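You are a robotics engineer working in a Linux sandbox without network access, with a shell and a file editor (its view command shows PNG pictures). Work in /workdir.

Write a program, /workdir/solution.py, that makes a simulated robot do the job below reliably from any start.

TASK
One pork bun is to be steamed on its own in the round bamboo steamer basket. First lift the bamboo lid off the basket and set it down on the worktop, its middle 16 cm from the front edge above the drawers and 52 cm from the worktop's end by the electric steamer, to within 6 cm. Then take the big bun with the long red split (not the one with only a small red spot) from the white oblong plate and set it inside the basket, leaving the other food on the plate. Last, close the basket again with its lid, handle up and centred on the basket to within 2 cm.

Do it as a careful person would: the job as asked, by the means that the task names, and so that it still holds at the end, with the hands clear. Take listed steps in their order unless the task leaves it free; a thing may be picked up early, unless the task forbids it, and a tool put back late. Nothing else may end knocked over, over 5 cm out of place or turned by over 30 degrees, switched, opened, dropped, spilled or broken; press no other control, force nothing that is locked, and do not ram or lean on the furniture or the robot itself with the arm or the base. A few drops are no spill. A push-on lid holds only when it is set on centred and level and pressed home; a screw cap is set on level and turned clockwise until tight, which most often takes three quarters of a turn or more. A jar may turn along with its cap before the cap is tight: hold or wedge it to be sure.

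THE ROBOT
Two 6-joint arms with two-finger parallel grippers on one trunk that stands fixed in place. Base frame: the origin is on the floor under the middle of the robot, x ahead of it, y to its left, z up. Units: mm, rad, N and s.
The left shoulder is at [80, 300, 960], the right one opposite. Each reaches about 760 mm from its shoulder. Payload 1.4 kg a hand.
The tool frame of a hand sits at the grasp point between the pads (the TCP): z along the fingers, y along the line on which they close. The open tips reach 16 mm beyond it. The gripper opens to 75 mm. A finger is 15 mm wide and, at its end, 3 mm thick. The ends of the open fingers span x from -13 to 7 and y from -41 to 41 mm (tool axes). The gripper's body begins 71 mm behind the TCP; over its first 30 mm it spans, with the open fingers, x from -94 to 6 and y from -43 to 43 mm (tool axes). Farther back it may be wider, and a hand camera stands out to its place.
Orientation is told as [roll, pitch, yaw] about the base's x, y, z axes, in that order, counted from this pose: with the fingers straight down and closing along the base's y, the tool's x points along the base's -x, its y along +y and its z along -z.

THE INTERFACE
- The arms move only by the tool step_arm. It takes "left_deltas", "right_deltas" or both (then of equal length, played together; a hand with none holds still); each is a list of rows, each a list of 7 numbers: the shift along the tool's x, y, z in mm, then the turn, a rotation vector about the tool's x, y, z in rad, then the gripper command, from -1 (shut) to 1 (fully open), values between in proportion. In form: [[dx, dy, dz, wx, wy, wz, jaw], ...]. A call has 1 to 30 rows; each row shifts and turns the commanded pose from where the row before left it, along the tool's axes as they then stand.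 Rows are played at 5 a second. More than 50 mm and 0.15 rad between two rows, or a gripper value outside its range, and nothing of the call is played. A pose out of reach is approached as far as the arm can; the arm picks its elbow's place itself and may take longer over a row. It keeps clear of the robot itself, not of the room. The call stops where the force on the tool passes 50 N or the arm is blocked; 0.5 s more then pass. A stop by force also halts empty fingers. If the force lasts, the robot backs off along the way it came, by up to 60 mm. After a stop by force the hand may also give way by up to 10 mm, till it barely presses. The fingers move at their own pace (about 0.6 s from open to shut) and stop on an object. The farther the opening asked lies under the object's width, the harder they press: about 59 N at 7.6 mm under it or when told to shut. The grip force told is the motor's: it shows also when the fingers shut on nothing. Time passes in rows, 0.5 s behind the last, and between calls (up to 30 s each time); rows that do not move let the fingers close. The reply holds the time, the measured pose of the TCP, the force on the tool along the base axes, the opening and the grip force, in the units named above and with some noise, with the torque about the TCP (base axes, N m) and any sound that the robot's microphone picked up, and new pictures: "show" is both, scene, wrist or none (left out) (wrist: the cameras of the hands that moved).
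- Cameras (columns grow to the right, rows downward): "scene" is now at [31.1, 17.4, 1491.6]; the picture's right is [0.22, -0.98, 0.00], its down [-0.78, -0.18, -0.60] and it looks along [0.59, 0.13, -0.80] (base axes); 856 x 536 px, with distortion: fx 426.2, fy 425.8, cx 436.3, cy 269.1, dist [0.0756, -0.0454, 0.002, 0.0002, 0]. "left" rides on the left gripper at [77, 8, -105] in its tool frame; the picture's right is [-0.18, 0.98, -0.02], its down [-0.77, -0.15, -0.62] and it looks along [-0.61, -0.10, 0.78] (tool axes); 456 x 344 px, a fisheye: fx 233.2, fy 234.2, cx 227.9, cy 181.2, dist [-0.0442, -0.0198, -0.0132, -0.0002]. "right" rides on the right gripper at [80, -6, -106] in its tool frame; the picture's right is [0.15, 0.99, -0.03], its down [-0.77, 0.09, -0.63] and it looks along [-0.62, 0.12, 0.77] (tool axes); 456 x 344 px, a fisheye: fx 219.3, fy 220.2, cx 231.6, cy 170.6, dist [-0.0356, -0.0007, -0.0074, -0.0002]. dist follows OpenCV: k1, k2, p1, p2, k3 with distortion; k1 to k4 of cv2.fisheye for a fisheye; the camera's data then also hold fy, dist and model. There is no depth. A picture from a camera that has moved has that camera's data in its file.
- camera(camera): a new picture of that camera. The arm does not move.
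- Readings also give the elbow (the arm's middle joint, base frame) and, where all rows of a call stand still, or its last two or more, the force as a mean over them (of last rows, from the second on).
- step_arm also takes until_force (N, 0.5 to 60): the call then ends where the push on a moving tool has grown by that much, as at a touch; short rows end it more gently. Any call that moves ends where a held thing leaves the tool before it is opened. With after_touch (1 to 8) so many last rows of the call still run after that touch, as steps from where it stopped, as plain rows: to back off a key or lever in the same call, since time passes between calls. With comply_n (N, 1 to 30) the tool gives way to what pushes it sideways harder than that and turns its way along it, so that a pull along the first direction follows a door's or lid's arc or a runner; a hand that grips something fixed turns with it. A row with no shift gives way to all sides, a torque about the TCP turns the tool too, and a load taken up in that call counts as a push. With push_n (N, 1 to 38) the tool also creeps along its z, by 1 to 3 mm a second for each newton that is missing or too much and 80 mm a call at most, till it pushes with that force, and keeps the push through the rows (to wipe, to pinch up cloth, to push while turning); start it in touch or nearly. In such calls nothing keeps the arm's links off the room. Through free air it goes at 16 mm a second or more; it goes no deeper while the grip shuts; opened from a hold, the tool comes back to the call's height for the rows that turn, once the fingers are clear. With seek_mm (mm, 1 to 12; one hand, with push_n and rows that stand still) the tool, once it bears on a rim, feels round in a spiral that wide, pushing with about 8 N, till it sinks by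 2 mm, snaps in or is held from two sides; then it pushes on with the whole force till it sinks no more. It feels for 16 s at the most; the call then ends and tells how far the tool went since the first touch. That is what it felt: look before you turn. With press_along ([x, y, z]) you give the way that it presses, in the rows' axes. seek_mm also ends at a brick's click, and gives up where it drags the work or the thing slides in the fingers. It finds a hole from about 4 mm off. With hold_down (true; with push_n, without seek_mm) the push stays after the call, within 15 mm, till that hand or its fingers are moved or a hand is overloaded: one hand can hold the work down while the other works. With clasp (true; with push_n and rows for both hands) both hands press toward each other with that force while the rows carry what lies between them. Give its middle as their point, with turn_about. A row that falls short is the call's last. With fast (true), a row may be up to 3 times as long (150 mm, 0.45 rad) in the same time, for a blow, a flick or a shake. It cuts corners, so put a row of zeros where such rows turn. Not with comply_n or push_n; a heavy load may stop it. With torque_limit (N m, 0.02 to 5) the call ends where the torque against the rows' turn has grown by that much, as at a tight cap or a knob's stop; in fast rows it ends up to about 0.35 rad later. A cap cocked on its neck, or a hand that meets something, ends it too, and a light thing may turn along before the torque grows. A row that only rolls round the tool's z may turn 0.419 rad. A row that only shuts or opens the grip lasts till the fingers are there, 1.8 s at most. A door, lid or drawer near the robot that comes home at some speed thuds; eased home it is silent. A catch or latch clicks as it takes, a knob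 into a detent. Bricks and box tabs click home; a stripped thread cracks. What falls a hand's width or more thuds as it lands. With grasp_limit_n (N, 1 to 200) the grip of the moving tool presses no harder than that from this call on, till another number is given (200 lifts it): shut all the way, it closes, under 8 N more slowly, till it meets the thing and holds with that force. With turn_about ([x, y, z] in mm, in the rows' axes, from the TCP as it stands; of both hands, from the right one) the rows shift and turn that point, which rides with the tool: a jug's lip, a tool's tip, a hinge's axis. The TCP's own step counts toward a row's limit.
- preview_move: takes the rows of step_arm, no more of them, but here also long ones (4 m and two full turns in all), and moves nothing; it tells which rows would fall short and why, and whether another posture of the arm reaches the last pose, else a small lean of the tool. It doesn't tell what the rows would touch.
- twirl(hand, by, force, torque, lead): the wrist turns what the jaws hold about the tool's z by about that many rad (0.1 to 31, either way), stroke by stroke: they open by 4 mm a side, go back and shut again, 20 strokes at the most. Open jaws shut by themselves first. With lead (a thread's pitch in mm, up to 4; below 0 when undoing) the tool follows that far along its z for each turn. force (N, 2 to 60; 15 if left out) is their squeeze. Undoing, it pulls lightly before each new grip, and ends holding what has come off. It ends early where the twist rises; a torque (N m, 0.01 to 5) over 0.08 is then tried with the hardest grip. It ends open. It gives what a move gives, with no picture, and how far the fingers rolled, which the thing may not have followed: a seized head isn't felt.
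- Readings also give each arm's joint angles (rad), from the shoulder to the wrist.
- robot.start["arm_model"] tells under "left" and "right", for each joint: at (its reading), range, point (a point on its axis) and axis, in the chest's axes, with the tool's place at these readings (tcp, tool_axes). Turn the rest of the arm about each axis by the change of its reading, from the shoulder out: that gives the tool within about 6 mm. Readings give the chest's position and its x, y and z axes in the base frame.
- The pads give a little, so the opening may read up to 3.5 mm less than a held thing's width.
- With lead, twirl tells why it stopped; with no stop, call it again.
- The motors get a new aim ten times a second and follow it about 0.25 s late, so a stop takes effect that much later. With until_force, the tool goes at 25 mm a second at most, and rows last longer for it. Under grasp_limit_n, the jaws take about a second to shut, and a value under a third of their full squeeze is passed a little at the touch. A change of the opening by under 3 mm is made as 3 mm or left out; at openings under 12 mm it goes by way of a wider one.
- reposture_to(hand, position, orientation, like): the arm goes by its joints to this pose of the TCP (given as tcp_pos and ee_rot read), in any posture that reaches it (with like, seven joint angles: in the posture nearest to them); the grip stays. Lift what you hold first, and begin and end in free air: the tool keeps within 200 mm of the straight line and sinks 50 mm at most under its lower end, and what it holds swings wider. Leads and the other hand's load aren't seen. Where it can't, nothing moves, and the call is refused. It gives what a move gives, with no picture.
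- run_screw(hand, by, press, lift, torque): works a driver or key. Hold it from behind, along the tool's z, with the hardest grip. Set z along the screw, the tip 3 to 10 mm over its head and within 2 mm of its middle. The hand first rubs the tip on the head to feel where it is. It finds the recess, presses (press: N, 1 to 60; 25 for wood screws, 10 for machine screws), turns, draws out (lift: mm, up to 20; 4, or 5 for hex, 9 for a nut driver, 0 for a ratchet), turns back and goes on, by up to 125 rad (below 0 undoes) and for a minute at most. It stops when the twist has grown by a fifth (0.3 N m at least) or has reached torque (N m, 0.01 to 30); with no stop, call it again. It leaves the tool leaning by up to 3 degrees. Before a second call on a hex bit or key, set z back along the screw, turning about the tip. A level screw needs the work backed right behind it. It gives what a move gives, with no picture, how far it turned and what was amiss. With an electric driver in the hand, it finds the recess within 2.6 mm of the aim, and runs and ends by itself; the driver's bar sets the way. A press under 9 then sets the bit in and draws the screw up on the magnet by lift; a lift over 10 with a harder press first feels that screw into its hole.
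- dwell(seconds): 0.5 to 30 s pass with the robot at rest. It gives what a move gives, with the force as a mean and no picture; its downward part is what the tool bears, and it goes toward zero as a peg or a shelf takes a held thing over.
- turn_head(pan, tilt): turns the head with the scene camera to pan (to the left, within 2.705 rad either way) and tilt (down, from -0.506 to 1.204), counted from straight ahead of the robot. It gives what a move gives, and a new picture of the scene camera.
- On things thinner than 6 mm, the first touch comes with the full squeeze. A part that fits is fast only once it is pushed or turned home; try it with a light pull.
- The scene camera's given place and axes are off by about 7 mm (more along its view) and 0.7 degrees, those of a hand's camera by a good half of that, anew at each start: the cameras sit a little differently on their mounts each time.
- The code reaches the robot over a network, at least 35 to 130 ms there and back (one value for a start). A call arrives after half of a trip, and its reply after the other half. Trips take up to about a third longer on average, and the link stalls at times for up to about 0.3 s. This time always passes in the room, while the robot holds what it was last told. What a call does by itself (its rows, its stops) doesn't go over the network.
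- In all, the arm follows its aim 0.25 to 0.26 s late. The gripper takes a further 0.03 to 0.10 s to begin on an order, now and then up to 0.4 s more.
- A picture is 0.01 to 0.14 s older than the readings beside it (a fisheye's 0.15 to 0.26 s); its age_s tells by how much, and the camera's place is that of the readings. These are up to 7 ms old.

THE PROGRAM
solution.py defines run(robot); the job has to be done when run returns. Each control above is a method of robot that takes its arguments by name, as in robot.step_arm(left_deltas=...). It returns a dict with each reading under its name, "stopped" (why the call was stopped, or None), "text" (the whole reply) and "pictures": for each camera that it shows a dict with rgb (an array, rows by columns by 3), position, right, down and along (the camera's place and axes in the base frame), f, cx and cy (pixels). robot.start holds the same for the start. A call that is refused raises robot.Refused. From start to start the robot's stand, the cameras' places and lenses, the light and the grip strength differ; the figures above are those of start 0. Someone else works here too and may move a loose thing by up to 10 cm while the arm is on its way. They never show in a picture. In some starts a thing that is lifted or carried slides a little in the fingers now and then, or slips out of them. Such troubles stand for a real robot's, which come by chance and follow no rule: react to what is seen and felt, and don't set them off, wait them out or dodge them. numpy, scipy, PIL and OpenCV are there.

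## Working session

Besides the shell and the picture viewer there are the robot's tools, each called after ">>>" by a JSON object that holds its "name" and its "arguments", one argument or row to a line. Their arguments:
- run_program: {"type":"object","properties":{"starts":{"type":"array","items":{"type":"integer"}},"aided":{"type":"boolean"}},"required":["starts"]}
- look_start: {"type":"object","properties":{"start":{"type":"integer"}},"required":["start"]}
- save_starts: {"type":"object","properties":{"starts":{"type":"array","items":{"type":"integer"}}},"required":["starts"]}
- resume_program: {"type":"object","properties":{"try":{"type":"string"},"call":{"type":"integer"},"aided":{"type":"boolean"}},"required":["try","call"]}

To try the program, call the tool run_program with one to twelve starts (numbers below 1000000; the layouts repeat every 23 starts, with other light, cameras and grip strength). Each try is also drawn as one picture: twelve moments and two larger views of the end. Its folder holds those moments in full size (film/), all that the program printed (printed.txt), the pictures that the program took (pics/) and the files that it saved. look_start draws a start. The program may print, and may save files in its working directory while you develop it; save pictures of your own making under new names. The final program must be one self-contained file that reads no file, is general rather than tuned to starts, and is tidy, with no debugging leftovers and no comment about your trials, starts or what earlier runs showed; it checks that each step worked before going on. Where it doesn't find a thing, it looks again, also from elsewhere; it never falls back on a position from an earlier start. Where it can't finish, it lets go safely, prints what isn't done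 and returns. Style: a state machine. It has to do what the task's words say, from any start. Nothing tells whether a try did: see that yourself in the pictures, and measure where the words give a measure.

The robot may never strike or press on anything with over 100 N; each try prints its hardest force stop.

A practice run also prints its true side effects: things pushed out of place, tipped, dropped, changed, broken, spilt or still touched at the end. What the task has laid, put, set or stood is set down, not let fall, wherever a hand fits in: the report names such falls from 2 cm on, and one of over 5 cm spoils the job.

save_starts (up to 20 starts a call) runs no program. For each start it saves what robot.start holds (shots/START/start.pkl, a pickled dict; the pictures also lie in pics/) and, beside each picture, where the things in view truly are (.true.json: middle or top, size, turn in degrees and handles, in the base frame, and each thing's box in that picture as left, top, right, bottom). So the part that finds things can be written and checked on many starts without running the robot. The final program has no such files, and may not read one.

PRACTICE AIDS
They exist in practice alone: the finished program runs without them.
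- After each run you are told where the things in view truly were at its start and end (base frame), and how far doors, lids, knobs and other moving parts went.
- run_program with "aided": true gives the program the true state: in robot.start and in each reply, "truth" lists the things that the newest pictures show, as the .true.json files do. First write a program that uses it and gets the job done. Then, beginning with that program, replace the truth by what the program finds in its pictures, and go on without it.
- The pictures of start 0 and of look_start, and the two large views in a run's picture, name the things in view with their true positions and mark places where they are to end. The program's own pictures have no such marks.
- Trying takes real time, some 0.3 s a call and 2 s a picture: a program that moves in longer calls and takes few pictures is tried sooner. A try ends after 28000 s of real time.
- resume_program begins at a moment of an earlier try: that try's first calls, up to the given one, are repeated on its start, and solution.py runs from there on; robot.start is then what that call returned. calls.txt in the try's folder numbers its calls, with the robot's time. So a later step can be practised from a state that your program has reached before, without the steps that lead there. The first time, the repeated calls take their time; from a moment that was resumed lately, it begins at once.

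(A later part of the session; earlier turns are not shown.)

```bash
cd /workdir && cat src/e_job.py | head -420
```

```text
# ---------------------------------------------------------------- the job

class Job:
    """The state machine. Each state is a method that returns the next state."""

    HEAD_POSES = (0.0, 0.8), (0.15, 0.9), (-0.15, 0.85), (0.35, 0.75), (-0.35, 0.75)
    ATTEMPTS = 8
    CRUISE, PLATE_BERTH = 160.0, 260.0

    def __init__(self, robot):
        self.robot = robot
        self.arms = [Arm(robot, side) for side in ('left', 'right')]
        self.attempts, self.tried, self.head = Counter(), {}, None
        self.worktop = self.basket = self.lid = self.strap = self.plate = self.bun = self.earlier = None
        self.plate_home, self.bun_inside, self.doubted = None, False, []
        self.plan = self.hold = self.way_back = None

    def run(self):
        state = self.look
        while state:
            try:
                state = state()
            except (Setback, self.robot.Refused) as setback:
                print(f'{state.__name__}: {setback}')
                state = self.attempt(self.recover, 3 * self.ATTEMPTS)

    def attempt(self, state, limit=ATTEMPTS):
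        self.attempts[state.__name__] += 1
        return state if self.attempts[state.__name__] <= limit else self.give_up

    # states

    def look(self):
        """With the hands out of the way find everything anew, from other head poses if need be."""
        for arm in self.arms:
            self.withdraw(arm)
        for head in self.HEAD_POSES:
            if head != self.head:
                self.robot.turn_head(pan=head[0], tilt=head[1])
                self.head = head
            try:
                self.take_in(View(self.robot.camera(camera='scene')['pictures']['scene']))
                return self.decide
            except Setback as setback:
                print(f'look: {setback}')
        return self.give_up

    def decide(self):
        """Pick the next step. The plate's way is free only while the lid is on the basket."""
        if not self.bun_inside:
            if self.lid_seated and self.plate_stops():
                return self.attempt(self.take_plate)
            if self.lid_on or apart(self.lid.p, self.lid_goal) > 45:
                return self.attempt(self.take_lid)
            return self.attempt(self.take_bun)
        if not self.lid_seated:
            return self.attempt(self.take_lid)
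        if self.plate_home and self.plate_stops():
            return self.attempt(self.take_plate)
        print('Done: the split bun is in the basket and the lid is on.')
        return None

    def take_plate(self):
        """Pinch the plate's front rim, with the lower finger just off the worktop."""
        here = level(self.plate.p, self.plate.yaw)
        basket = disc(self.basket.p, LID_SEAT + HANDLE_TOP, BAMBOO_RADIUS)
        self.prepare(PLATE, lambda arm: plan_plate_slide(arm, self.plate, [here, *self.plate_stops()], [basket]))
        arm, grip, ahead = self.plan.arm, self.plan.grip, heading(here.yaw)
        arm.grip(26)
        for rise, back in (130, 70), (45, 35):
            arm.swing(grip + (rise * UP - back * ahead))
            self.sight(arm, self.plate.p)
        arm.settle(grip + (10 * UP - 28 * ahead))
        arm.touch_down(grip + -28 * ahead, 'the worktop')
        grip = grip.at_height(arm.pose.p[2] + 1)
        arm.settle(grip + -24 * grip.R[:, 2])
        arm.settle(grip, 5)
        arm.grip(0, 20)
        if not 2 < arm.opening < 12:
            raise Setback("the plate's rim is not between the fingers")
        self.hold = here.inverse() @ arm.pose
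        self.plate_home = self.plate_home or here
        return self.slide_plate

    def slide_plate(self):
        arm = self.plan.arm
        for stop in self.plate_stops():
            arm.move(stop @ self.hold, step=10)
            self.plate = stop @ level(self.plate.p, self.plate.yaw).inverse() @ self.plate
            if not arm.holds():
                raise Setback("the plate's rim slipped out of the fingers")
        arm.grip(19)
        arm.move(arm.pose + -30 * arm.pose.R[:, 2], step=6)
        return self.look

    def take_lid(self):
        """Pinch the strap with the fingertips on the lid, and lift it."""
        goal, leeway = (self.basket.p + LID_SEAT * UP, 0) if self.bun_inside else (self.lid_goal, 30)
        obstacles = [surface(self.basket.p[2]), wall(self.basket)]
        self.prepare(LID, lambda arm: plan_lid_move(arm, self.lid, self.strap, goal, leeway, obstacles))
        arm, grip, ahead = self.plan.arm, self.plan.take.grip, heading(self.plan.take.yaw)
        arm.grip(50)
        for lookout in grip.at_height(self.basket.p[2] + self.CRUISE + 10) + -70 * ahead, grip + (40 * UP - 35 * ahead):
            arm.swing(lookout)
            self.sight(arm, self.lid.p)
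        arm.settle(grip + 10 * UP)
        arm.touch_down(grip, 'the lid')
        arm.move(arm.pose + 1.5 * UP)
        arm.grip(0, 45)
        if not 3 < arm.opening < 16:
            raise Setback('the strap is not between the fingers')
        self.hold = (self.lid @ level([0, 0, 0], self.plan.take.yaw)).inverse() @ arm.pose
        self.way_back = [arm.pose]
        self.carry(arm.drawn_in(arm.pose + (LID_LIFT if self.lid_on else 18) * UP), 'the lid', exactly=True)
        return self.seat_lid if self.bun_inside else self.lay_lid

    def lay_lid(self):
        arm, rest = self.plan.arm, self.holding_lid_at(self.plan.leave.place)
        if self.lid_on:
            self.carry(beside_basket(arm.pose, rest), 'the lid')
        self.carry(rest + 14 * UP, 'the lid', exactly=True)
        arm.touch_down(rest, 'the worktop')
        return self.release_lid

    def seat_lid(self):
        """Lower the lid's lip into the basket while the other hand's camera watches from the side.

        If the lip comes down on the rim, the next tries aim a little to each side.
        """
        arm, seat = self.plan.arm, self.plan.leave.place
        watcher, over = self.other(arm), self.holding_lid_at(seat + LID_LIFT * UP)
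        if not self.lid_on:
            self.carry(beside_basket(over, arm.pose), 'the lid')
        self.carry(over, 'the lid')
        yaw = watcher.facing(seat)
        watcher.grip(14)
        watcher.swing(Pose(seat + 60 * UP - 160 * heading(yaw), attitude(yaw, 54 * DEG)))
        for aim in level(seat, yaw) @ [(0, 0, 0), (3.5, 0, 0), (-3.5, 0, 0), (0, 3, 0), (0, -3, 0), (0, 0, 0)]:
            for tolerance in 0, 2, 2.5, 3, np.inf:
                lid = watcher.watch_lid(self.basket, arm.pose @ self.hold.inverse())
                self.hold = lid.inverse() @ arm.pose
                if apart(lid.p, aim) < tolerance:
                    break
                self.carry(self.holding_lid_at(aim + 20 * UP), 'the lid', exactly=True)
            seated = self.holding_lid_at(aim)
            arm.touch_down(seated, 'the basket')
            if arm.pose.p[2] < seated.p[2] + 4:
                break
        return self.release_lid

    def release_lid(self):
        self.way_back = None
        self.plan.arm.grip(36)
        self.plan.arm.rise_to(self.plan.arm.pose.p[2] + 35)
        return self.look

    def take_bun(self):
        """Close on the bun from both sides, no harder than it takes to feel it, and lift it."""
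        self.prepare(BUN, self.plan_bun)
        arm, take = self.plan.arm, self.plan.take
        grip, ahead = take.grip, heading(take.yaw)
        for rise, back in (125, 50), (85, 30):
            arm.swing(Pose(grip.p + rise * UP - back * ahead, attitude(take.yaw, take.lean - 10 * DEG)))
            view = self.sight(arm, self.bun)
        confirmed = any(apart(place, self.bun) < 10 for place in self.doubted)
        if not confirmed and not shows_split(view, arm.as_read(self.bun, arm.error)):
            self.doubted.append(self.bun)
            raise Setback('the bun is not seen where it was')
        arm.grip(72)
        arm.settle(arm.drawn_in(grip + (38 * UP - 10 * ahead)))
        self.sight(arm, self.bun)
        arm.settle(grip, 6)
        arm.grip(48, 3)
        if not arm.holds():
            raise Setback('the bun is not between the fingers')
        self.way_back = [arm.pose]
        self.carry(arm.drawn_in(arm.pose + 25 * UP), 'the bun')
        self.carry(arm.drawn_in(grip.at_height(self.basket.p[2] + BUN_CARRY)), 'the bun')
        return self.place_bun

    def place_bun(self):
        """Carry the bun over its place, see that this is still there, and set it down."""
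        arm, rest = self.plan.arm, self.plan.leave.grip
        over = arm.drawn_in(rest.at_height(self.basket.p[2] + BUN_CARRY))
        self.carry(arm.pose.toward(over, 0.5).at_height(over.p[2]), 'the bun')
        self.carry(over, 'the bun')
        self.sight(arm, rest.p, held=over.p - BUN_GRIP * UP + BUN.points)
        self.carry(over, 'the bun')
        arm.move(rest, step=6)
        if arm.pose.p[2] > rest.p[2] + 14:
            raise Setback('the bun has met something on its way down')
        arm.settle(rest)
        arm.move(arm.pose + 1.5 * UP)
        self.way_back = None
        arm.grip(BUN_FREE)
        arm.move(over, step=10)
        return self.look

    def recover(self):
        self.let_go()
        return self.look

    def give_up(self):
        with suppress(Setback, self.robot.Refused):
            self.let_go()
        for arm in self.arms:
            with suppress(Setback, self.robot.Refused):
                self.withdraw(arm)
        if not self.bun_inside:
            print('Not done: the split bun is not in the basket.')
        if self.lid and not self.lid_seated:
            print('Not done: the lid is not back on the basket.')
        if self.plate_home and apart(self.plate.p, self.plate_home.p) > 20:
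            print('Not done: the plate is not back in its place.')
        print('The job is given up.')

    # what is known

    @property
    def lid_on(self):
        return apart(self.lid.p, self.basket.p) < 1.95 * BAMBOO_RADIUS

    @property
    def lid_seated(self):
        return apart(self.lid.p, self.basket.p) < 7

    @property
    def lid_goal(self):
        return self.worktop @ [LID_FROM_FRONT, -LID_FROM_END, 0]

    def other(self, arm):
        return next(each for each in self.arms if each is not arm)

    def holding_lid_at(self, place):
        """The hand's pose that has the held lid at a place, as level as the arm's reach allows."""
        upright = level(place, self.plan.leave.yaw).R
        poses = [Pose(place, upright @ turned([0, -tilt, 0])) @ self.hold for tilt in degrees(0, 8, 1)]
        return max(poses, key=lambda pose: min(self.plan.arm.slack(pose), AMPLE))

    def plan_bun(self, arm):
        relief = [self.other(arm)] if apart(self.bun, self.lid.p) > BAMBOO_RADIUS else []
        square = self.plate.yaw if self.on_plate(self.bun) else None
        return plan_bun_move(arm, relief, self.bun, square, self.basket, self.lid.p)

    def on_plate(self, place):
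        return (np.abs(self.plate.inverse() @ place)[:2] < PLATE_HALF).all()

    def plate_route(self):
        """From the plate's home, mostly forward and round the basket, to a berth beyond the lid's place."""
        start = self.plate_home or level(self.plate.p, self.plate.yaw)
        home, basket = (self.worktop.inverse() @ each.p for each in (start, self.basket))
        depths = np.linspace(home[0], LID_FROM_FRONT + 45, 5)[1:]
        inset, gap = PLATE_HALF - PLATE_CORNER, BAMBOO_RADIUS + PLATE_CORNER + 18
        lanes = basket[1] - inset[1] - np.sqrt(gap ** 2 - np.clip(depths - inset[0] - basket[0], 0, gap) ** 2)
        lanes = np.clip(lanes, home[1] - 0.65 * np.abs(home[0] - depths), home[1])
        places = [*zip(depths, lanes), (LID_FROM_FRONT, -LID_FROM_END - self.PLATE_BERTH)]
        return [start] + [self.worktop @ Pose([*place, 0]) for place in places]

    def plate_stops(self):
        """What is left of the plate's route: out to its berth or, once the bun is in the basket, home."""
        route, here = self.plate_route()[::-1 if self.bun_inside else 1], self.plate.p
        if apart(here, route[-1].p) < 20:
            return []
        detours = [apart(a.p, here) + apart(here, b.p) - apart(a.p, b.p) for a, b in zip(route, route[1:])]
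        return route[np.argmin(detours) + 1:]

    def take_in(self, view):
        """Find all things in a view of the head camera; `earlier` is one with the bun on the plate."""
        if not self.earlier:
            self.basket, self.plate = find_closed_basket(view, self.arms[0].foot[2]), None
            self.worktop = find_worktop(view, self.basket)
        self.basket, self.lid = find_basket_and_lid(view, self.basket)
        self.strap = handle_yaw(view, self.lid)
        if not self.lid_on:
            self.bun_inside = find_bun_on_bamboo(view, self.basket.p + BASKET_FLOOR * UP) is not None
        around = view.without(self.basket @ BASKET.points, self.lid @ LID.points)
        self.plate = find_plate(around, self.worktop, self.plate)
        if not self.bun_inside:
            self.bun = self.find_bun(view, around)

    def find_bun(self, view, around):
        """The bun on the plate by its split, else on the lid, else wherever it has newly come to lie."""
        floor = self.plate @ grid(*[np.arange(-half, half) for half in PLATE_HALF - 12]) + PLATE_FLOOR * UP
        bun = find_split_bun(around, floor)
        if bun is not None:
            self.earlier = around
            return bun
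        if self.earlier:
            bun = find_bun_on_bamboo(view, self.lid.p + (LID_HEIGHT - 2) * UP)
            if bun is not None:
                return bun
            bun = find_fallen_bun(around, self.earlier, self.worktop)
            if bun is not None:
                return view.along_sight(bun, bun[2] + PLATE_FLOOR * self.on_plate(bun))
            bun, score = fit_bun(around, self.bun, 20)
            if score > 0.65:
                return bun
        raise Setback('the split bun is not in sight')

    # shared steps

    def withdraw(self, arm):
        if not arm.parked:
            arm.rise_to(self.basket.p[2] + self.CRUISE if self.basket else arm.foot[2])
            arm.park()

    def let_go(self):
        """Put what is still held back where it was taken, open the fingers and back off."""
        way_back, self.way_back = self.way_back, None
        if self.plan and not self.plan.arm.parked:
            arm = self.plan.arm
            self.withdraw(self.other(arm))
            if way_back and arm.holds():
                arm.move(*way_back[::-1])
            arm.grip(arm.opening + 15)
            arm.move(arm.pose + -30 * arm.pose.R[:, 2], step=8)

    def prepare(self, thing, planner):
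        """Choose an arm, rather not one that has tried this in vain; let it take its bearings, and plan anew."""
        tried = self.tried.setdefault((thing, self.bun_inside), [])
        self.plan = max(map(planner, self.arms), key=lambda plan: plan.merit() - 5 * tried[-3:].count(plan.arm))
        arm = self.plan.arm
        tried.append(arm)
        yaw = arm.facing(self.basket.p)
        arm.swing(Pose(self.basket.p + self.CRUISE * UP - 150 * heading(yaw), attitude(yaw, 35 * DEG)))
        if self.lid_on and not self.lid_seated:
            self.lid = arm.watch_lid(self.basket, self.lid)
        else:
            self.sight(arm, self.basket.p)
        self.plan = planner(arm)
        if self.plan.margin < -15:
            raise Setback('no grip is within reach')

    def sight(self, arm, place, held=None):
        """Correct the arm by the thing nearest to a place, which has to be where the head saw it."""
        things = {'closed basket': (CLOSED_BASKET, self.basket)} if self.lid_seated else {'basket': (BASKET, self.basket), 'lid': (LID, self.lid)}
        things['plate'] = PLATE, self.plate
        name = min(things, key=lambda each: apart(things[each][1].p, place))
        body, pose = things.pop(name)
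        hiding = [at @ other.points for other, at in things.values() if other is not PLATE]
        if not self.bun_inside:
            hiding.append(self.bun + BUN.points if held is None else held)
        view = arm.view()
        if not arm.sight(view, body, pose, hiding):
            raise Setback(f'the {name} is not seen where it was')
        return view

    def carry(self, target, name, exactly=False):
        arm = self.plan.arm
        (arm.settle if exactly else arm.move)(target)
        if not arm.holds():
            raise Setback(f'{name} is not in the hand')
        self.way_back.append(target)


def beside_basket(over, far):
    """The pose, on the level way from over the basket toward far, where a held lid is just clear of it."""
    return over.toward(far, min(1, (2 * BAMBOO_RADIUS + 15) / apart(over.p, far.p))).at_height(over.p[2])


def run(robot):
    Job(robot).run()
```

```bash
cd /workdir && cat src/b_vision.py
```

```text
# ---------------------------------------------------------------- seeing

class View:
    """One picture with its camera, split into layers that bear changes of light and colour."""

    def __init__(self, picture):
        axes = np.array([picture['right'], picture['down'], picture['along']]).T
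        self.camera = Pose(picture['position'], Rotation.from_matrix(axes).as_matrix())
        self.focal = np.array([picture['f'], picture.get('fy', picture['f'])])
        self.middle = np.array([picture['cx'], picture['cy']])
        self.dist = np.array(picture.get('dist', np.zeros(5)), float)
        self.fisheye = picture.get('model') == 'fisheye'
        rgb = cv2.GaussianBlur(picture['rgb'].astype(np.float32), (0, 0), 0.7)
        grey = rgb.mean(2)
        plain = (grey > np.median(grey) * 0.8) & (rgb.max(2) < 250)
        red, green, blue = np.moveaxis(rgb / np.median(rgb[plain] / grey[plain, None], 0), 2, 0)
        self.layers = {
            'light': np.log(grey + 20),
            'straw': ((red + green) / 2 - blue) / (np.maximum(red, green) + 40),
            'red': (red - green - np.abs(green - blue)) / (grey + 40),
        }
        self.hidden = np.zeros(grey.shape, np.uint8)
        if self.fisheye:
            rows, columns = np.indices(grey.shape)
            fringe = np.hypot(columns - self.middle[0], rows - self.middle[1]) > 0.75 * self.focal[0]
            self.hidden[fringe & (ndimage.minimum_filter(grey, 11) < 10)] = 1

    def project(self, points):
        x, y, z = np.moveaxis(self.camera.inverse() @ points, -1, 0)
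        k = self.dist
        if self.fisheye:
            off = np.hypot(x, y) + 1e-9
            angle = np.minimum(np.arctan2(off, z), 1.35)
            gain = angle * np.polyval([*k[::-1], 1], angle ** 2) / off
            return np.stack([x * gain, y * gain], -1) * self.focal + self.middle
        x, y = x / np.maximum(z, 1), y / np.maximum(z, 1)
        r2 = np.minimum(x * x + y * y, 2.2)
        gain = np.polyval([k[4], k[1], k[0], 1], r2)
        bent = [x * gain + 2 * k[2] * x * y + k[3] * (r2 + 2 * x * x),
                y * gain + 2 * k[3] * x * y + k[2] * (r2 + 2 * y * y)]
        return np.stack(bent, -1) * self.focal + self.middle

    def along_sight(self, place, z):
        """The place at height z that the camera sees in line with the given one."""
        sight = place - self.camera.p
        return self.camera.p + sight * (z - self.camera.p[2]) / sight[2]

    def sample(self, layer, pixels):
        return ndimage.map_coordinates(self.layers[layer], np.moveaxis(pixels, -1, 0)[::-1], order=1, mode='nearest')

    def shows(self, pixels):
        return ndimage.map_coordinates(self.hidden, np.moveaxis(pixels, -1, 0)[::-1], order=0, cval=1) == 0

    def without(self, *bodies, margin=3):
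        """This view less what convex bodies cover, each given by its points."""
        view = copy(self)
        view.hidden = self.hidden.copy()
        for points in bodies:
            hull = self.project(Body(points).outline(self.camera.p)).astype(np.int32)
            cv2.fillPoly(view.hidden, [hull], 1)
            cv2.polylines(view.hidden, [hull], True, 1, 2 * margin)
        return view

    def trace(self, points):
        """Pixels of closed outlines, and their outward normals."""
        pixels = self.project(points)
        tangent = unit(np.roll(pixels, -1, -2) - np.roll(pixels, 1, -2))
        return pixels, tangent[..., ::-1] * [1, -1]

    def across(self, layer, pixels, normals, width):
        return self.sample(layer, pixels - width * normals) - self.sample(layer, pixels + width * normals)

    def drop(self, body, pixels, normals, width):
        """How clearly the layer shows a body's edge across an outline, in units of its contrast.

        Bamboo pales where it gleams, so near the end of its colour a step in light counts too.
        """
        inner, outer = (pixels + way * (width + 1.2 * body.ridge) * normals for way in (-1, 1))
        if body.ridge:
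            within, on, beyond = ndimage.uniform_filter1d(self.sample(body.layer, [inner, pixels, outer]), 5, mode='wrap')
            gleam, shade = on - (within + beyond) / 2 - np.abs(within - beyond) / 5, np.tanh((beyond - on) / 0.1)
            fall = np.maximum(gleam, 2 * body.contrast * shade)
        else:
            fall = self.across(body.layer, pixels, normals, width)
        if body.layer == 'straw' and self.fisheye:
            ending = np.clip(self.across('straw', pixels, normals, 14), 0, 0.1)
            fall += ending * np.tanh(4 * np.abs(self.across('light', pixels, normals, width)))
        return fall / body.contrast * (self.shows(inner) & self.shows(outer))

    def likeness(self, body, poses, width):
        """For each of many nearby poses, how well the body's outline lies on edges."""
        outline = body.outline(poses[0].inverse() @ self.camera.p, 60)
        pixels, normals = self.trace(np.array([pose @ outline for pose in poses]))
        return np.tanh(self.drop(body, pixels, normals, width) / 3).mean(1)


class Fit:
    """The values for which a body at pose_of(values) lies best on the edges of a picture.

    guess and covariance tell what is known beforehand. Afterwards `match` is the share of the
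    visible outline that lies on an edge, and `seen` the share of the outline that is visible.
    """

    def __init__(self, view, body, pose_of, guess, covariance, tries=600):
        self.view, self.body, self.pose_of = view, body, pose_of
        self.guess, self.trust = np.array(guess, float), np.linalg.inv(covariance)
        starts = np.random.default_rng(0).multivariate_normal(self.guess, covariance, tries)
        starts[0] = self.guess
        order = np.argsort(-view.likeness(body, [pose_of(start) for start in starts], 4))
        results = [self.refine(starts[i]) for i in {0, *order[:3]}]
        self.score, self.match, self.seen, self.values, self.covariance = max(results, key=lambda result: result[0])
        self.pose = pose_of(self.values)

    def surprise(self, values):
        return (values - self.guess) @ self.trust @ (values - self.guess)

    def refine(self, values):
        view, body = self.view, self.body
        for reach in (9, 6, 4, 3, 3):
            pose = self.pose_of(values)
            outline = body.outline(pose.inverse() @ view.camera.p)
            pixels, normals = view.trace(pose @ outline)
            offsets = np.arange(-reach, reach + 0.1, 0.25)
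            drops = view.drop(body, pixels + offsets[:, None, None] * normals, normals, 1.2)
            miss, found = offsets[drops.argmax(0)], (drops.max(0) > 1) & view.shows(pixels)
            slope = np.stack([((view.project(self.pose_of(values + nudge) @ outline) - pixels) * normals).sum(1)
                              for nudge in 1e-4 * np.eye(len(values))], 1) / 1e-4
            rest = miss
            for _ in range(4):
                weighted = slope.T * found / (1 + (2 * rest / reach) ** 2) ** 2 / 4
                trust = self.trust + weighted @ slope
                step = np.linalg.solve(trust, weighted @ miss - self.trust @ (values - self.guess))
                rest = miss - slope @ step
            values = values + step
        visible = view.shows(pixels)
        match = (found & (np.abs(rest) < 1.5)).sum() / max(visible.sum(), 1)
        score = (found * np.exp(-rest ** 2 / 2)).sum() - self.surprise(values) / 2
        return score, match, visible.mean(), values, np.linalg.inv(trust)

    def holds(self, match=0.6, seen=0.25):
        return self.match >= match and self.seen >= seen


def best_of(fits):
    return max(fits, key=lambda fit: fit.score, default=None)


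def spread(*sigmas):
    return np.diag(np.square(sigmas))


def fit_level(view, body, guess, shift, rise=0.01, turn=1e-3, tries=600):
    """Fit a body that stands level near the pose guess."""
    return Fit(view, body, lambda v: level(v[:3], v[3]), [*guess.p, guess.yaw], spread(shift, shift, rise, turn), tries)


def patches(mask, places, least):
    """The places of each connected patch of a mask with at least so many cells, largest first."""
    labels, count = ndimage.label(mask)
    sizes = np.bincount(labels.ravel(), minlength=count + 1)[1:]
    return [places[labels == i + 1] for i in np.argsort(-sizes) if sizes[i] >= least]


def bamboo_patches(view, z):
    """Middles, at height z, of the straw-coloured patches that are about as big as the basket."""
    places = grid(np.arange(150, 1100, 5.0), np.arange(-900, 900, 5.0)) + z * UP
    pixels = view.project(places)
    mask = (view.sample('straw', pixels) > 0.17) & view.shows(pixels)
    mask = ndimage.binary_opening(ndimage.binary_fill_holes(mask), iterations=5)
    return [patch.mean(0) for patch in patches(mask, places, 700) if len(patch) < 5000]


def find_closed_basket(view, rough_height):
    """The closed basket; its known size gives its distance and so the height of the worktop."""
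    fits = [fit_level(view, CLOSED_BASKET, level(view.along_sight(middle, z + 50) - 50 * UP), 12, 20)
            for middle in bamboo_patches(view, rough_height) for z in rough_height + np.arange(-160, 81, 60)]
    best = best_of(fits)
    if best is None or not best.holds(0.7, 0.8):
        raise Setback('the closed basket is not in sight')
    return fit_level(view, CLOSED_BASKET, best.pose, 200, 200, tries=1).pose


def brightening(light, axis, contrast=0.015):
    """From -1 to 1, how sharply it gets lighter along an axis."""
    return np.tanh(ndimage.gaussian_filter1d(light, 0.6, axis, order=1) / contrast)


def find_worktop(view, basket):
    """The worktop's front left corner, with x toward the wall and y toward the left.

    The worktop's end shows against the darker floor, and that edge stops at the front.
    """
    depth, across = np.arange(-420.0, 40, 2), np.arange(BAMBOO_RADIUS, 520, 2.0)

    def light(yaw, xs, ys):
        return view.sample('light', view.project(level(basket.p, yaw) @ grid(xs, ys)))

    found = []
    for yaw in np.arange(-25, 25.1, 0.5) * DEG:
        front = brightening(light(yaw, depth[depth < -BAMBOO_RADIUS], np.arange(-450.0, 100, 10)), 0).mean(1)
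        end = -brightening(light(yaw, depth[depth > -140], across), 1, 0.05).mean(0)
        found.append((np.abs(front).max() + end.max(), end.max(), yaw, across[end.argmax()]))
    _, strength, yaw, y = max(found)
    edge = -brightening(light(yaw, depth, y + np.arange(-4, 5, 2.0)), 1, 0.05).min(1)
    x = depth[np.cumsum(edge - strength * 0.7).argmin()]
    if strength < 0.4 or not view.shows(view.project(level(basket.p, yaw) @ [[x - 20, y + 20, 0]])).all():
        raise Setback("the worktop's corner is not in sight")
    return level(basket.p, yaw) @ Pose([x, y, 0])


def fit_plate(view, guess):
    """Fit the plate near the pose guess; its pose's x and y axes are stretched to its size."""
    return Fit(view, PLATE, lambda v: level(guess.p + [*v[:2], 0], guess.yaw + v[2]) @ Pose(0 * UP, np.diag([*v[3:], 1])),
               [0, 0, 0, 1, 1], spread(8, 8, 3 * DEG, 0.025, 0.025))


def find_plate(view, worktop, last):
    """The oblong plate, near its last pose if it has one, with x across it and toward the wall."""
    cell, found = 3.0, []
    halves = np.round(PLATE_HALF / cell).astype(int)
    for yaw in worktop.yaw + np.arange(-90, 90, 4) * DEG:
        places = level(worktop @ [300, -550, 0], yaw) @ grid(*[np.arange(-500, 500, cell)] * 2)
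        light, sides = view.sample('light', view.project(places + PLATE_HEIGHT * UP)), []
        for axis, slack in enumerate((3, 5)):
            ridge = np.tanh(-ndimage.gaussian_filter1d(light, 1.0, axis, order=2) / 0.01)
            line = ndimage.maximum_filter1d(ndimage.uniform_filter1d(ridge, int(1.4 * halves[1 - axis]), 1 - axis), slack, axis)
            sides += [np.roll(line, way * halves[axis], axis) for way in (1, -1)]
        score = ndimage.gaussian_filter(np.mean(sides, 0), 1)
        peaks = (score == ndimage.maximum_filter(score, 9)) & (score > 0.3)
        found += [(value, level(place, yaw)) for value, place in zip(score[peaks], places[peaks])]
    guesses = [last] if last else []
    for _, pose in sorted(found, key=lambda entry: -entry[0]):
        if all(apart(pose.p, other.p) > 20 for other in guesses) and not (last and apart(pose.p, last.p) > 150):
            guesses.append(pose)
        if len(guesses) == 10:
            break
    fit = best_of(fit_plate(view, guess) for guess in guesses)
    if fit is None or not fit.holds(0.65, 0.6):
        raise Setback('the plate is not in sight')
    return fit.pose


def red_marks(view, places):
    """Middle, length and strength of the thin dark red marks on a 1 mm grid of places."""
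    pixels = view.project(places)
    red = ndimage.gaussian_filter(view.sample('red', pixels), 1.5)
    red = np.minimum(ndimage.white_tophat(red, 21), np.maximum(red - np.percentile(red, 60), 0))
    strength = np.sqrt(red * ndimage.black_tophat(view.sample('light', pixels), 21)) * view.shows(pixels)
    for peak in np.argwhere((strength == ndimage.maximum_filter(strength, 31)) & (strength > 0.1)):
        labels, _ = ndimage.label(strength > 0.5 * strength[tuple(peak)])
        mark = places[labels == labels[tuple(peak)]]
        if len(mark) > 10:
            yield mark.mean(0), np.sqrt(16 * np.linalg.eigvalsh(np.cov(mark.T))[-1]), strength[tuple(peak)]


def roundness(view, places):
    """For a grid of places, how well edges form the outline of a bun that lies there."""
    outline = BUN.outline(view.camera.p - places.mean((0, 1)), 60)
    pixels, normals = view.trace(places[:, :, None] + outline)
    across, along = (view.drop(BUN, pixels, way, 1.1) for way in (normals, normals[..., ::-1] * [1, -1]))
    return ((across ** 2 - along ** 2) / (across ** 2 + along ** 2 + 1) + 0.5 * np.tanh(across / 1.5)).mean(2)


def fit_bun(view, near, reach):
    """Where, within reach of a place and level with it, a bun's outline fits best, and how well."""
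    offsets = grid(*[np.arange(-reach, reach + 1.0)] * 2)
    score = ndimage.gaussian_filter(roundness(view, near + offsets), 1.5) - (np.linalg.norm(offsets, axis=2) > reach)
    return near + offsets.reshape(-1, 3)[score.argmax()], score.max()


def find_split_bun(view, floor):
    """The bun with a long red split, and no mere spot, over a 1 mm grid of places on its support."""
    top = (BUN_HEIGHT - 5) * UP
    found = [(*fit_bun(view, middle - top, 22), strength) for middle, length, strength in red_marks(view, floor + top)
             if BUN_RADIUS / 2 < length < 2 * BUN_RADIUS and strength > 0.15]
    found = [(score * strength, place) for place, score, strength in found if score > 0.55]
    return max(found, key=lambda entry: entry[0])[1] if found else None


def shows_split(view, bun):
    """Whether a red mark shows where the top of a bun at this place would be."""
    top = bun + (BUN_HEIGHT - 5) * UP + grid(*[np.arange(-40.0, 41)] * 2)
    return any(strength > 0.2 and apart(middle, bun) < 25 for middle, _, strength in red_marks(view, top))


def find_bun_on_bamboo(view, middle):
    """The bun as a pale, round patch on the straw-coloured disc round middle."""
    offsets = grid(*[np.arange(-BASKET_BORE, BASKET_BORE, 2.0)] * 2)
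    pixels = view.project(middle + offsets + BUN_HEIGHT * 0.6 * UP)
    straw = ndimage.gaussian_filter(view.sample('straw', pixels), 2)
    within = view.shows(pixels) & (np.linalg.norm(offsets, axis=2) < BASKET_BORE)
    pale = within & (straw < 0.7 * np.median(straw))
    pale = ndimage.binary_opening(pale, iterations=6)
    found = [fit_bun(view, patch.mean(0), 14) for patch in patches(pale, middle + offsets, 250)]
    return next((place for place, score in found if score > 0.35), None)


def find_fallen_bun(view, earlier, worktop):
    """The bun, whichever way up, as an outline on the worktop or plate that an earlier view lacks."""
    places = worktop @ grid(np.arange(0, 470, 2.5), -np.arange(0, 950, 2.5))
    now, then = (ndimage.gaussian_filter(roundness(each, places), 0.6) for each in (view, earlier))
    gain = (now - 0.7 * ndimage.maximum_filter(then, 7)) * (now > 0.65)
    return places.reshape(-1, 3)[gain.argmax()] if gain.max() > 0.5 else None


def resting_lid(basket, place):
    """The lid with its middle over a place: seated, on the basket's rim, leaning on it or beside it."""
    off = np.array([*place[:2], basket.p[2]]) - basket.p
    stages = [5, 15, 26, 36, 92, 105, 150, 190, 198]
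    rise = np.interp(np.linalg.norm(off), stages, [LID_SEAT, 69, 70, 71, 71, 57, 41, 33, 0])
    tilt = np.interp(np.linalg.norm(off), stages, [0, -5, -10, 0, 0, 38, 29, 22, 0]) * DEG
    return Pose(basket.p + off + rise * UP, turned(tilt * np.cross(UP, unit(off))))


def fit_pair(view, basket):
    """Fits of the basket, near its given pose, and of the lid on or against it, each without the other."""
    lids = [resting_lid(basket, basket.p + off * heading(way)) for off in range(0, 211, 10) for way in np.arange(0, 6.28, 10 / (off + 1))]
    lid = lids[view.without(basket @ BASKET.points).likeness(LID, lids, 3).argmax()]
    for _ in range(3):
        lid_fit = Fit(view.without(basket @ BASKET.points), LID, lambda v: resting_lid(basket, v).nudged([0, 0, *v[2:]]),
                      [*lid.p[:2], 0, 0, 0], spread(8, 8, 1, 1.5 * DEG, 1.5 * DEG), 200)
        basket_fit = fit_level(view.without(lid_fit.pose @ LID.points), BASKET, basket, 8, tries=200)
        basket, lid = basket_fit.pose, lid_fit.pose
    return basket_fit, lid_fit


def find_basket_and_lid(view, last):
    """The basket, which stood at `last`, and its lid, which is on it, against it or beside it."""
    z = last.p[2]
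    spots = [Pose(middle).at_height(z) for middle in bamboo_patches(view, z + 35) if apart(middle, last.p) < 600]
    baskets, lids = ([fit_level(view, body, spot, 25) for spot in spots] for body in (BASKET, LID))
    pairs = [(basket, lid) for basket, lid in product(baskets, lids) if apart(basket.pose.p, lid.pose.p) > 1.95 * BAMBOO_RADIUS]
    pairs += [fit_pair(view, start) for start in [last, *(fit_level(view, CLOSED_BASKET, spot, 25).pose for spot in spots)]]
    basket, lid = max(pairs, key=lambda pair: sum(fit.seen * (2 * fit.match - 1) for fit in pair))
    if not (basket.holds(0.6, 0.15) and lid.holds()):
        raise Setback('the basket and its lid are not both in sight')
    return basket.pose, lid.pose


def handle_yaw(view, lid):
    """The heading of the strap handle: the one along which the lid's middle is most streaked."""
    strap = grid(np.arange(-16.0, 17), np.arange(-16.0, 17)) + (HANDLE_TOP - 4) * UP

    def streak(yaw):
        light = view.sample('light', view.project(lid @ level(0 * UP, yaw) @ strap))
        return ndimage.gaussian_filter1d(light.mean(0), 2.5, order=1).std()

    return max(np.arange(-90, 90, 2) * DEG, key=streak)
```

```bash
cd /workdir && cat src/c_arm.py src/d_plan.py; dev/mk.sh dev/dbg.py; cat dev/o.sh; cat dev/st.py
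```

```text
# ---------------------------------------------------------------- the arms

class Arm:
    """One arm, moved by where its hand truly is.

    `error` holds what the hand's camera has taught: six joint offsets and a shift of the frame.
    `aim` is the pose that the rows played so far command, as the robot itself counts it.
    """

    SHOULDER, LINKS, HAND, CRANK = 20.0, np.array([264.0, 252.2, 74.0]), 166.4, 44.0
    LONGEST, WIDEST = 514.0, 75.0
    LOWEST = np.array([-2.5, -1.53, 0.1, -1.29, -1.53, -2.05])
    HIGHEST = np.array([2.5, 2.05, 2.6, 1.77, 1.53, 2.05])
    FRICTION = np.array([0.18, 0.62, 0.42, 0.48, 0.3, 0.26]) * DEG
    UNKNOWN = spread(*np.array([1.0, 1.0, 1.0, 3.0, 3.0, 3.0]) * DEG, 8, 8, 8)
    DRIFT = spread(*np.array([0.2, 0.2, 0.2, 0.6, 0.6, 0.6]) * DEG, 3, 3, 3)

    def __init__(self, robot, side):
        self.robot, self.side = robot, side
        outward = 1 if side == 'left' else -1
        self.foot = np.array(robot.start['chest position']) + [*robot.start['arm_model'][side]['point'][0][:2], 0]
        self.rest = Pose(self.foot + [230, 230 * outward, 120], attitude(40 * DEG * outward, 45 * DEG))
        self.error, self.doubt, self.mount = np.zeros(9), self.UNKNOWN, np.zeros(3)
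        self.friction, self.sag = self.FRICTION, np.zeros(6)
        self.asked, self.parked = self.WIDEST, False
        self.take(robot.start)
        self.aim = self.read
        camera = self.read.inverse() @ View(robot.start['pictures'][side]).camera
        self.cube = camera @ [0, 0, -12]

    # kinematics

    def forward(self, joints):
        out, left = heading(joints[0]), heading(joints[0] + np.pi / 2)
        pitches = np.cumsum(joints[1:4])
        links = np.outer(np.sin(pitches), out) + np.outer(np.cos(pitches), UP)
        z = np.cos(joints[4]) * links[2] + np.sin(joints[4]) * left
        unrolled = np.cos(pitches[2]) * out - np.sin(pitches[2]) * UP
        x = np.cos(joints[5]) * unrolled + np.sin(joints[5]) * np.cross(z, unrolled)
        place = self.foot + self.SHOULDER * out + self.LINKS @ links + self.HAND * z + self.CRANK * x
        return Pose(place, np.c_[x, np.cross(z, x), z])

    def inverse(self, pose):
        """Joint angles for a pose, and the distance from the shoulder to the wrist."""
        x, y, z = pose.R.T
        upper, fore, short = self.LINKS
        wrist = pose.p - self.HAND * z - self.CRANK * x - self.foot
        swing = bearing(wrist)
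        out, left = heading(swing), heading(swing + np.pi / 2)
        pitch = np.arctan2(z @ out, z[2])
        ahead, above = wrist @ out - self.SHOULDER - short * np.sin(pitch), wrist[2] - short * np.cos(pitch)
        span = np.hypot(ahead, above)
        elbow = np.arccos(max(-1, min(1, (span ** 2 - upper ** 2 - fore ** 2) / (2 * upper * fore))))
        lift = np.arctan2(ahead, above) - np.arctan2(fore * np.sin(elbow), upper + fore * np.cos(elbow))
        unrolled = np.cos(pitch) * out - np.sin(pitch) * UP
        return np.array([swing, lift, elbow, wrapped(pitch - lift - elbow), np.arcsin(max(-1, min(1, z @ left))),
                         np.arctan2(-unrolled @ y, unrolled @ x)]), span

    def true_pose(self, error):
        return self.forward(self.joints + error[:6]) + error[6:]

    @property
    def pose(self):
        return self.true_pose(self.error)

    def solve(self, pose):
        """The joint readings at which the hand truly has this pose, and its margins in mm.

        The first two margins, of the arm's length and the wrist's bend, grow toward the shoulder.
        """
        joints, span = self.inverse(pose + -self.error[6:])
        joints -= self.error[:6]
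        ends = np.r_[np.roll(self.HIGHEST - joints, -3), np.delete(joints - self.LOWEST, 2)]
        return joints, np.r_[self.LONGEST - span, 100 * ends]

    def slack(self, *poses):
        return min(self.solve(pose)[1].min() for pose in poses)

    def facing(self, place):
        return bearing(place - self.foot)

    def drawn_in(self, pose, margin=4.0):
        """The pose, drawn toward the shoulder as far as it takes to reach it."""
        nearer = (pose + -pull * heading(self.facing(pose.p)) for pull in range(200))
        return next((near for near in nearer if self.solve(near)[1][:2].min() >= margin), pose)

    def room(self, pose, obstacles, opening):
        """The least gap between the hand, fingertips aside, and rings (middle of top, bore, radius)."""
        flares = [(z, share * np.interp(z, [-50, -30, -10], [38, 22, 12])) for z in range(-70, -9, 4) for share in (0, 1)]
        points = [(5, way * (opening / 2 + flare), z) for z, flare in flares for way in (1, -1)]
        points += [(5, y, z) for y in (-43, 0, 43) for z in (-85, -100)]
        points += [self.cube * [share, share, 1] for share in (0.2, 0.4, 0.6, 0.8, 1)]
        radii = np.r_[np.zeros(len(points) - 5), 5, 5, 5, 5, 16]
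        points, gaps = pose @ points, []
        for top, bore, radius in obstacles:
            out = np.linalg.norm((points - top)[:, :2], axis=1)
            beside, above = np.maximum(bore - out, out - radius), points[:, 2] - top[2]
            gaps.append(np.where((beside > 0) & (above > 0), np.hypot(beside, above), np.maximum(beside, above)) - radii)
        return np.min(gaps)

    # motion

    def take(self, reply):
        turn = Rotation.from_euler('xyz', reply[self.side + '_ee_rot']).as_matrix()
        self.read = Pose(reply[self.side + '_tcp_pos'], turn @ FINGERS_DOWN)
        self.joints = self.inverse(self.read)[0]
        self.opening, self.squeeze = reply[self.side + '_grip_width'], reply[self.side + '_gripper_force']

    @property
    def lead(self):
        return self.inverse(self.aim)[0] - self.joints - self.sag

    def play(self, rows, **options):
        for first in range(0, len(rows), 30):
            chunk = [[*map(float, row), float(2 * self.asked / self.WIDEST - 1)] for row in rows[first:first + 30]]
            reply = self.robot.step_arm(**{self.side + '_deltas': chunk}, **options)
            self.take(reply)
            if reply['stopped']:
                self.aim = self.read
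                raise Setback(reply['stopped'])

    def follow(self, path):
        """Go through joint readings, leading each joint by what friction and load hold it back."""
        self.parked = False
        joints, lead, rows = self.joints, self.lead, []
        for target in path:
            way, distance, joints = np.sign(target - joints), np.abs(target - joints), target
            fade = np.where(way * lead < self.friction, 0.002, 0.08)
            lead = lead + (way * self.friction - lead) * (1 - np.exp(-distance / fade))
            aim = self.forward(np.clip(joints + lead + self.sag, self.LOWEST, self.HIGHEST))
            for left in range(steps_between(self.aim, aim, 45, 0.13), 0, -1):
                step = self.aim.toward(aim, 1 / left)
                rows.append([*(self.aim.inverse() @ step.p), *self.aim.turn_to(step)])
                self.aim = step
        self.play(rows)

    def move(self, *targets, step=15.0):
        """Move along straight lines, so many mm a row."""
        path, start = [], self.pose
        for target in targets:
            count = steps_between(start, target, step, step * 0.005)
            path += [start.toward(target, (i + 1) / count) for i in range(count)]
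            start = target
        self.follow([self.solve(self.drawn_in(pose, 0))[0] for pose in path])

    def settle(self, target, step=8.0):
        """Move till the hand is at target, learning the joints' friction and sag on the way."""
        for _ in range(6):
            before = self.joints
            self.move(target, step=step)
            miss = np.linalg.norm(self.pose.p - target.p)
            way = np.sign(self.joints - before) * (np.abs(self.joints - before) > 0.002)
            surprise = (way * self.lead - self.friction * np.abs(way)) * np.sin(self.joints[2])
            self.sag = np.clip(self.sag + 0.5 * way * surprise, -2 * DEG, 2 * DEG)
            self.friction = np.clip(self.friction + 0.3 * surprise, self.FRICTION / 2, 2 * self.FRICTION)
            if miss < 1.8:
                break
        if miss > 8:
            raise Setback(f'the {self.side} hand does not get to its place')

    def swing(self, target):
        """Move joint by joint between two poses in free air."""
        joints = self.solve(self.drawn_in(target))[0]
        count = int(np.abs(joints - self.joints).max() / 0.06) + 1
        self.follow(np.linspace(self.joints, joints, count + 1)[1:])

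    def touch_down(self, target, name):
        """Sink over target till the hand, or what it holds, stalls on the named thing."""
        heights, patience = [self.pose.p[2] - target.p[2]], 3
        while len(heights) <= patience or heights[-1 - patience] - heights[-1] > 2.5:
            if heights[-1] < -14:
                raise Setback(f'{name} is not felt where it should be')
            self.move(target + (heights[-1] - 3) * UP)
            heights.append(self.pose.p[2] - target.p[2])
            patience = 3 if heights[-1] < 7 else 5

    def grip(self, opening, force=None):
        """Set the opening. Something soft that gives way may stop the call; the readings tell the outcome."""
        self.asked = min(opening, self.WIDEST)
        with suppress(Setback):
            self.play(np.zeros((3, 6)), **({'grasp_limit_n': force} if force else {}))

    def holds(self):
        """Whether a thing is between the fingers; on something soft they close till they feel it."""
        while self.squeeze < 0.6 and self.asked > 24:
            self.grip(self.asked - 3.5)
        return self.squeeze >= 0.6 and self.opening > 2

    def rise_to(self, z):
        if self.pose.p[2] < z - 10:
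            self.move(self.drawn_in(self.pose.at_height(z)))

    def park(self):
        """Go out of the head camera's sight; going there by reposture_to makes `aim` exact again."""
        self.asked, self.sag = self.WIDEST, np.zeros(6)
        self.swing(self.rest)
        rest = self.forward(self.solve(self.rest)[0])
        angles = Rotation.from_matrix(rest.R @ FINGERS_DOWN).as_euler('xyz')
        self.take(self.robot.reposture_to(hand=self.side, position=rest.p.tolist(), orientation=angles.tolist()))
        self.aim, self.parked = rest, True

    # the hand's camera

    def view(self):
        """A picture from the resting hand, less what the gripper covers."""
        self.play(np.zeros((2, 6)))
        view = View(self.robot.camera(camera=self.side)['pictures'][self.side])
        if not self.mount.any() and self.asked == self.WIDEST:
            self.mount = self.mount_error(view)
        view.camera += self.read.R @ self.mount
        sections = [(17, (-13, 8), (-1, 5)), (-52, (-60, 7), (-1, 42)), (-72, (-60, 7), (-1, 42))]
        fingers = [[(x, way * (self.opening / 2 + y), z) for z, xs, ys in sections for x in xs for y in ys] for way in (1, -1)]
        body = list(product((-94, 6), (-60, 60), (-62, -140)))
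        return view.without(*[self.read @ part for part in (*fingers, body)], margin=5)

    def mount_error(self, view):
        """How far, in tool axes, the camera sits from its given place, as the fingertips show it."""
        shift, doubt = np.zeros(3), spread(3, 3, 3)
        for way in 1, -1:
            finger = Body(FINGERTIP * [1, way, 1], 'light', -0.08)
            fit = Fit(view, finger, lambda v: self.read @ Pose([0, way * self.opening / 2, 0] - v), shift, doubt)
            if not fit.holds(0.55, 0.9):
                return np.zeros(3)
            shift, doubt = fit.values, fit.covariance
        return shift

    def as_read(self, thing, error):
        """Where points or a pose seem to be if the arm's readings are taken at their word."""
        return self.read @ self.true_pose(error).inverse() @ thing

    def sight(self, view, body, pose, hiding=()):
        """Correct `error` by a view of a body whose pose is known; false if the view shows it gone."""
        view = view.without(*[self.as_read(points, self.error) for points in hiding], margin=6)
        expected = self.as_read(pose, self.error)
        if view.shows(view.project(expected @ body.outline(expected.inverse() @ view.camera.p))).mean() < 0.3:
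            return True
        fit = Fit(view, body, lambda error: self.as_read(pose, error), self.error, self.doubt + self.DRIFT)
        there = fit.holds(0.5, 0.2) and fit.surprise(fit.values) < 22
        self.error, self.doubt = (fit.values, fit.covariance) if there else (self.error, self.doubt + self.UNKNOWN)
        return there

    def watch_lid(self, basket, guess):
        """The pose of the lid that the other hand holds over the basket."""
        view = self.view()
        if all(self.sight(view, BASKET, basket, [guess @ LID.points]) for _ in range(2)):
            fit = Fit(view.without(self.as_read(basket @ BASKET.points, self.error)), LID,
                      lambda v: self.as_read(guess.nudged(v), self.error), np.zeros(5), spread(8, 8, 5, 4 * DEG, 4 * DEG))
            if fit.holds(0.6, 0.15):
                return guess.nudged(fit.values)
        raise Setback('the lid is not over the basket')


def steps_between(start, end, shift, turn):
    return int(max(np.linalg.norm(end.p - start.p) / shift, np.linalg.norm(start.turn_to(end)) / turn)) + 1


# ---------------------------------------------------------------- choosing grips

AMPLE = 14.0
LID_LIFT = 32.0
BUN_GRIP, BUN_FREE = 20.0, 62.0
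BUN_CARRY = BASKET_HEIGHT + BUN_GRIP + 27


class Plan:
    """An option, with its least margin to any limit or obstacle and a cost in like units."""

    def __init__(self, margin, cost, **details):
        self.margin, self.cost = margin, cost
        self.__dict__.update(details)

    def merit(self):
        return min(self.margin, AMPLE) + 2 * min(self.margin, AMPLE / 3) - self.cost


def best_plan(plans):
    return max(plans, key=Plan.merit)


def degrees(first, last, step):
    return np.arange(first, last + step / 2, step) * DEG


def surface(z):
    return z * UP, -np.inf, np.inf


def disc(place, height, radius):
    return place + height * UP, -np.inf, radius


def wall(basket):
    return basket.p + BASKET_HEIGHT * UP, BASKET_BORE, BAMBOO_RADIUS


def on_handle(yaw, lean):
    """The hand, in the lid's frame, with its fingertips on the lid on both sides of the strap."""
    return Pose((LID_HEIGHT + 3 + 16 * np.cos(lean) + 5 * np.sin(lean)) * UP - 3 * heading(yaw), attitude(yaw, lean))


def plan_lid_grip(arm, lid, strap, lean, obstacles):
    """A pinch across the strap; the fingers turn the lid into line if they are a little askew."""
    def option(yaw):
        grip = lid @ on_handle(yaw, lean)
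        askew = abs(wrapped(yaw - strap, np.pi)) / DEG
        margin = min(arm.slack(grip, grip + 20 * UP), 2 * arm.room(grip, obstacles, 50))
        return Plan(margin, (askew / 9) ** 2, grip=grip, yaw=yaw)

    return best_plan(option(strap + end + off) for end in (0, np.pi) for off in degrees(-33, 33, 3))


def plan_lid_rest(arm, goal, leeway, lean, obstacles):
    """Where, within leeway of goal, and with what heading the arm best lets go of the lid."""
    def option(shift, turn):
        yaw = arm.facing(goal) + turn
        grip = Pose(goal + shift) @ on_handle(yaw, lean)
        gaps = [apart(goal + shift, top) - radius - BAMBOO_RADIUS for top, _, radius in obstacles if top[2] > goal[2] + 10]
        margin = min(arm.slack(grip, grip + 15 * UP) / 2 - 2, 2 * arm.room(grip, obstacles, 50), *gaps)
        cost = np.linalg.norm(shift) / 5 + abs(turn) / DEG / 10 + max(0, 60 - arm.slack(grip)) / 10
        return Plan(margin, cost, place=goal + shift, yaw=yaw, grip=grip)

    shifts = [share * leeway * heading(way) for share in (0.5, 1) for way in degrees(0, 330, 30) if leeway]
    return best_plan(option(shift, turn) for shift in [np.zeros(3), *shifts] for turn in degrees(-20, 20, 20))


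def plan_lid_move(arm, lid, strap, goal, leeway, obstacles):
    def option(lean):
        take, leave = plan_lid_grip(arm, lid, strap, lean, obstacles), plan_lid_rest(arm, goal, leeway, lean, obstacles)
        cost = take.cost + leave.cost + abs(lean / DEG - 50) / 4
        return Plan(min(take.margin, leave.margin), cost, arm=arm, take=take, leave=leave)

    return best_plan(option(lean) for lean in degrees(44, 66, 2))


def plan_bun_grip(arm, bun, square, lean_after, obstacles):
    """A grip from both sides, with about the lean it is let go with; among other food, heading `square`."""
    best, freedom = (arm.facing(bun), 20 * DEG) if square is None else (square, 8 * DEG)

    def option(yaw, lean):
        grip = Pose(bun + BUN_GRIP * UP - 3 * heading(yaw), attitude(yaw, lean))
        margin = min(arm.slack(grip, grip + 15 * UP), 1.5 * arm.room(grip, obstacles, arm.WIDEST))
        cost = ((yaw - best) / freedom) ** 2 + ((lean - lean_after + 5 * DEG) / (10 * DEG)) ** 2
        return Plan(margin, cost, grip=grip, yaw=yaw, lean=lean)

    return best_plan(option(arm.facing(bun) + turn, lean) for turn in degrees(-48, 48, 6) for lean in degrees(21, 54, 3))


def plan_bun_rest(arm, floor, obstacles):
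    """Where the bun is let go: as near a place on the floor it is to lie on as the hand gets."""
    yaw = arm.facing(floor)

    def option(lean, short, high):
        grip = Pose(floor + (BUN_GRIP + high) * UP - short * heading(yaw), attitude(yaw, lean))
        margin = min(arm.slack(grip, grip + 10 * UP) + 3, arm.room(grip, obstacles, BUN_FREE) - 1)
        return Plan(margin, abs(lean / DEG - 40) / 6 + short / 6 + high, grip=grip, yaw=yaw, lean=lean)

    return best_plan(option(*choice) for choice in product(degrees(30, 62, 2), range(0, 41, 4), range(2, 12, 3)))


def plan_bun_move(arm, relief, bun, square, basket, lid):
    """The bun's way into the basket or, if only a relieving arm reaches that, onto the lying lid."""
    around = [surface(basket.p[2]), disc(lid, LID_HEIGHT, BAMBOO_RADIUS), disc(lid, HANDLE_TOP, 20)]
    solid = [*around, disc(basket.p, BASKET_HEIGHT, BAMBOO_RADIUS)]

    def option(last):
        inside = plan_bun_rest(last, basket.p + BASKET_FLOOR * UP, [*around, wall(basket)])
        halt = lid + (LID_HEIGHT - 2) * UP - 62 * heading(last.facing(lid))
        leave = inside if arm is last else plan_bun_rest(arm, halt, solid)
        take = plan_bun_grip(arm, bun, square, leave.lean, solid)
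        margin = min(take.margin, leave.margin + 6, inside.margin + 6)
        return Plan(margin, take.cost + inside.cost / 4 + 12 * (arm is not last), arm=arm, take=take, leave=leave)

    return best_plan(option(last) for last in [arm, *relief])


def plan_plate_slide(arm, plate, stops, obstacles):
    """A pinch on the plate's front rim, one finger under it, that the arm can lead through all stops."""
    half_width, roll = PLATE_HALF[0] * np.linalg.norm(plate.R[:, 0]), -np.sign(arm.foot[1]) * np.pi / 2

    def option(along, turn, lean):
        hold = Pose([-1 - half_width, along, PLATE_HEIGHT], attitude(turn, lean, roll))
        grips = [stop @ hold for stop in stops]
        margin = min(arm.slack(*grips), *(arm.room(grip, obstacles, 25) for grip in grips))
        return Plan(margin, (along / 20) ** 2 + abs(turn) / DEG + (lean / DEG - 50) / 2, arm=arm, hold=hold, grip=grips[0])

    return best_plan(option(*choice) for choice in product(range(-75, 76, 15), degrees(-5, 5, 5), degrees(50, 68, 3)))


#!/bin/sh
# usage: o.sh run from to
awk -v a=${2:-0} -v b=${3:-9999} '{if(substr($1,1,1)=="["){n=substr($1,2)+0}; if(n>=a&&n<=b)print}' /workdir/runs/$1/out.txt | sed 's/ err .*//; s/  */ /g; s/yNone t//; s/ [0-9]*s\]/]/; s/\[ /[/g' | grep -v 'grip . [0-9.]* [0-9.]* 0.0' | cut -c1-200
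"""one line per run: weakest sightings, spy heights"""
import sys,re,glob
for pat in sys.argv[1:]:
  for f in sorted(glob.glob(f'/workdir/runs/{pat}*/out.txt')):
    s=open(f).read();m={}
    for n,b,ok,a,se,chi in re.findall(r'\[(\d+) \S+\s+sight . (\w+) (\w+) (\S+) (\S+) chi (\S+)',s): m.setdefault(b,[]).append((float(a),float(se),float(chi),n))
    spy=[(round(float(b)-float(k)+4),q) for q,b,k in re.findall(r"spy (\S+) .*?'B', \[\S+ \S+ ([\d.]+)\].*?'K', \[\S+ \S+ ([\d.]+)\]",s)]
    print(f.split('/')[-2],*[f'{b[:3]} m{min(v)[0]}@{min(v)[3]} s{min(x[1] for x in v)} c{max(x[2] for x in v):.0f}' for b,v in m.items()],'drop',spy)
```

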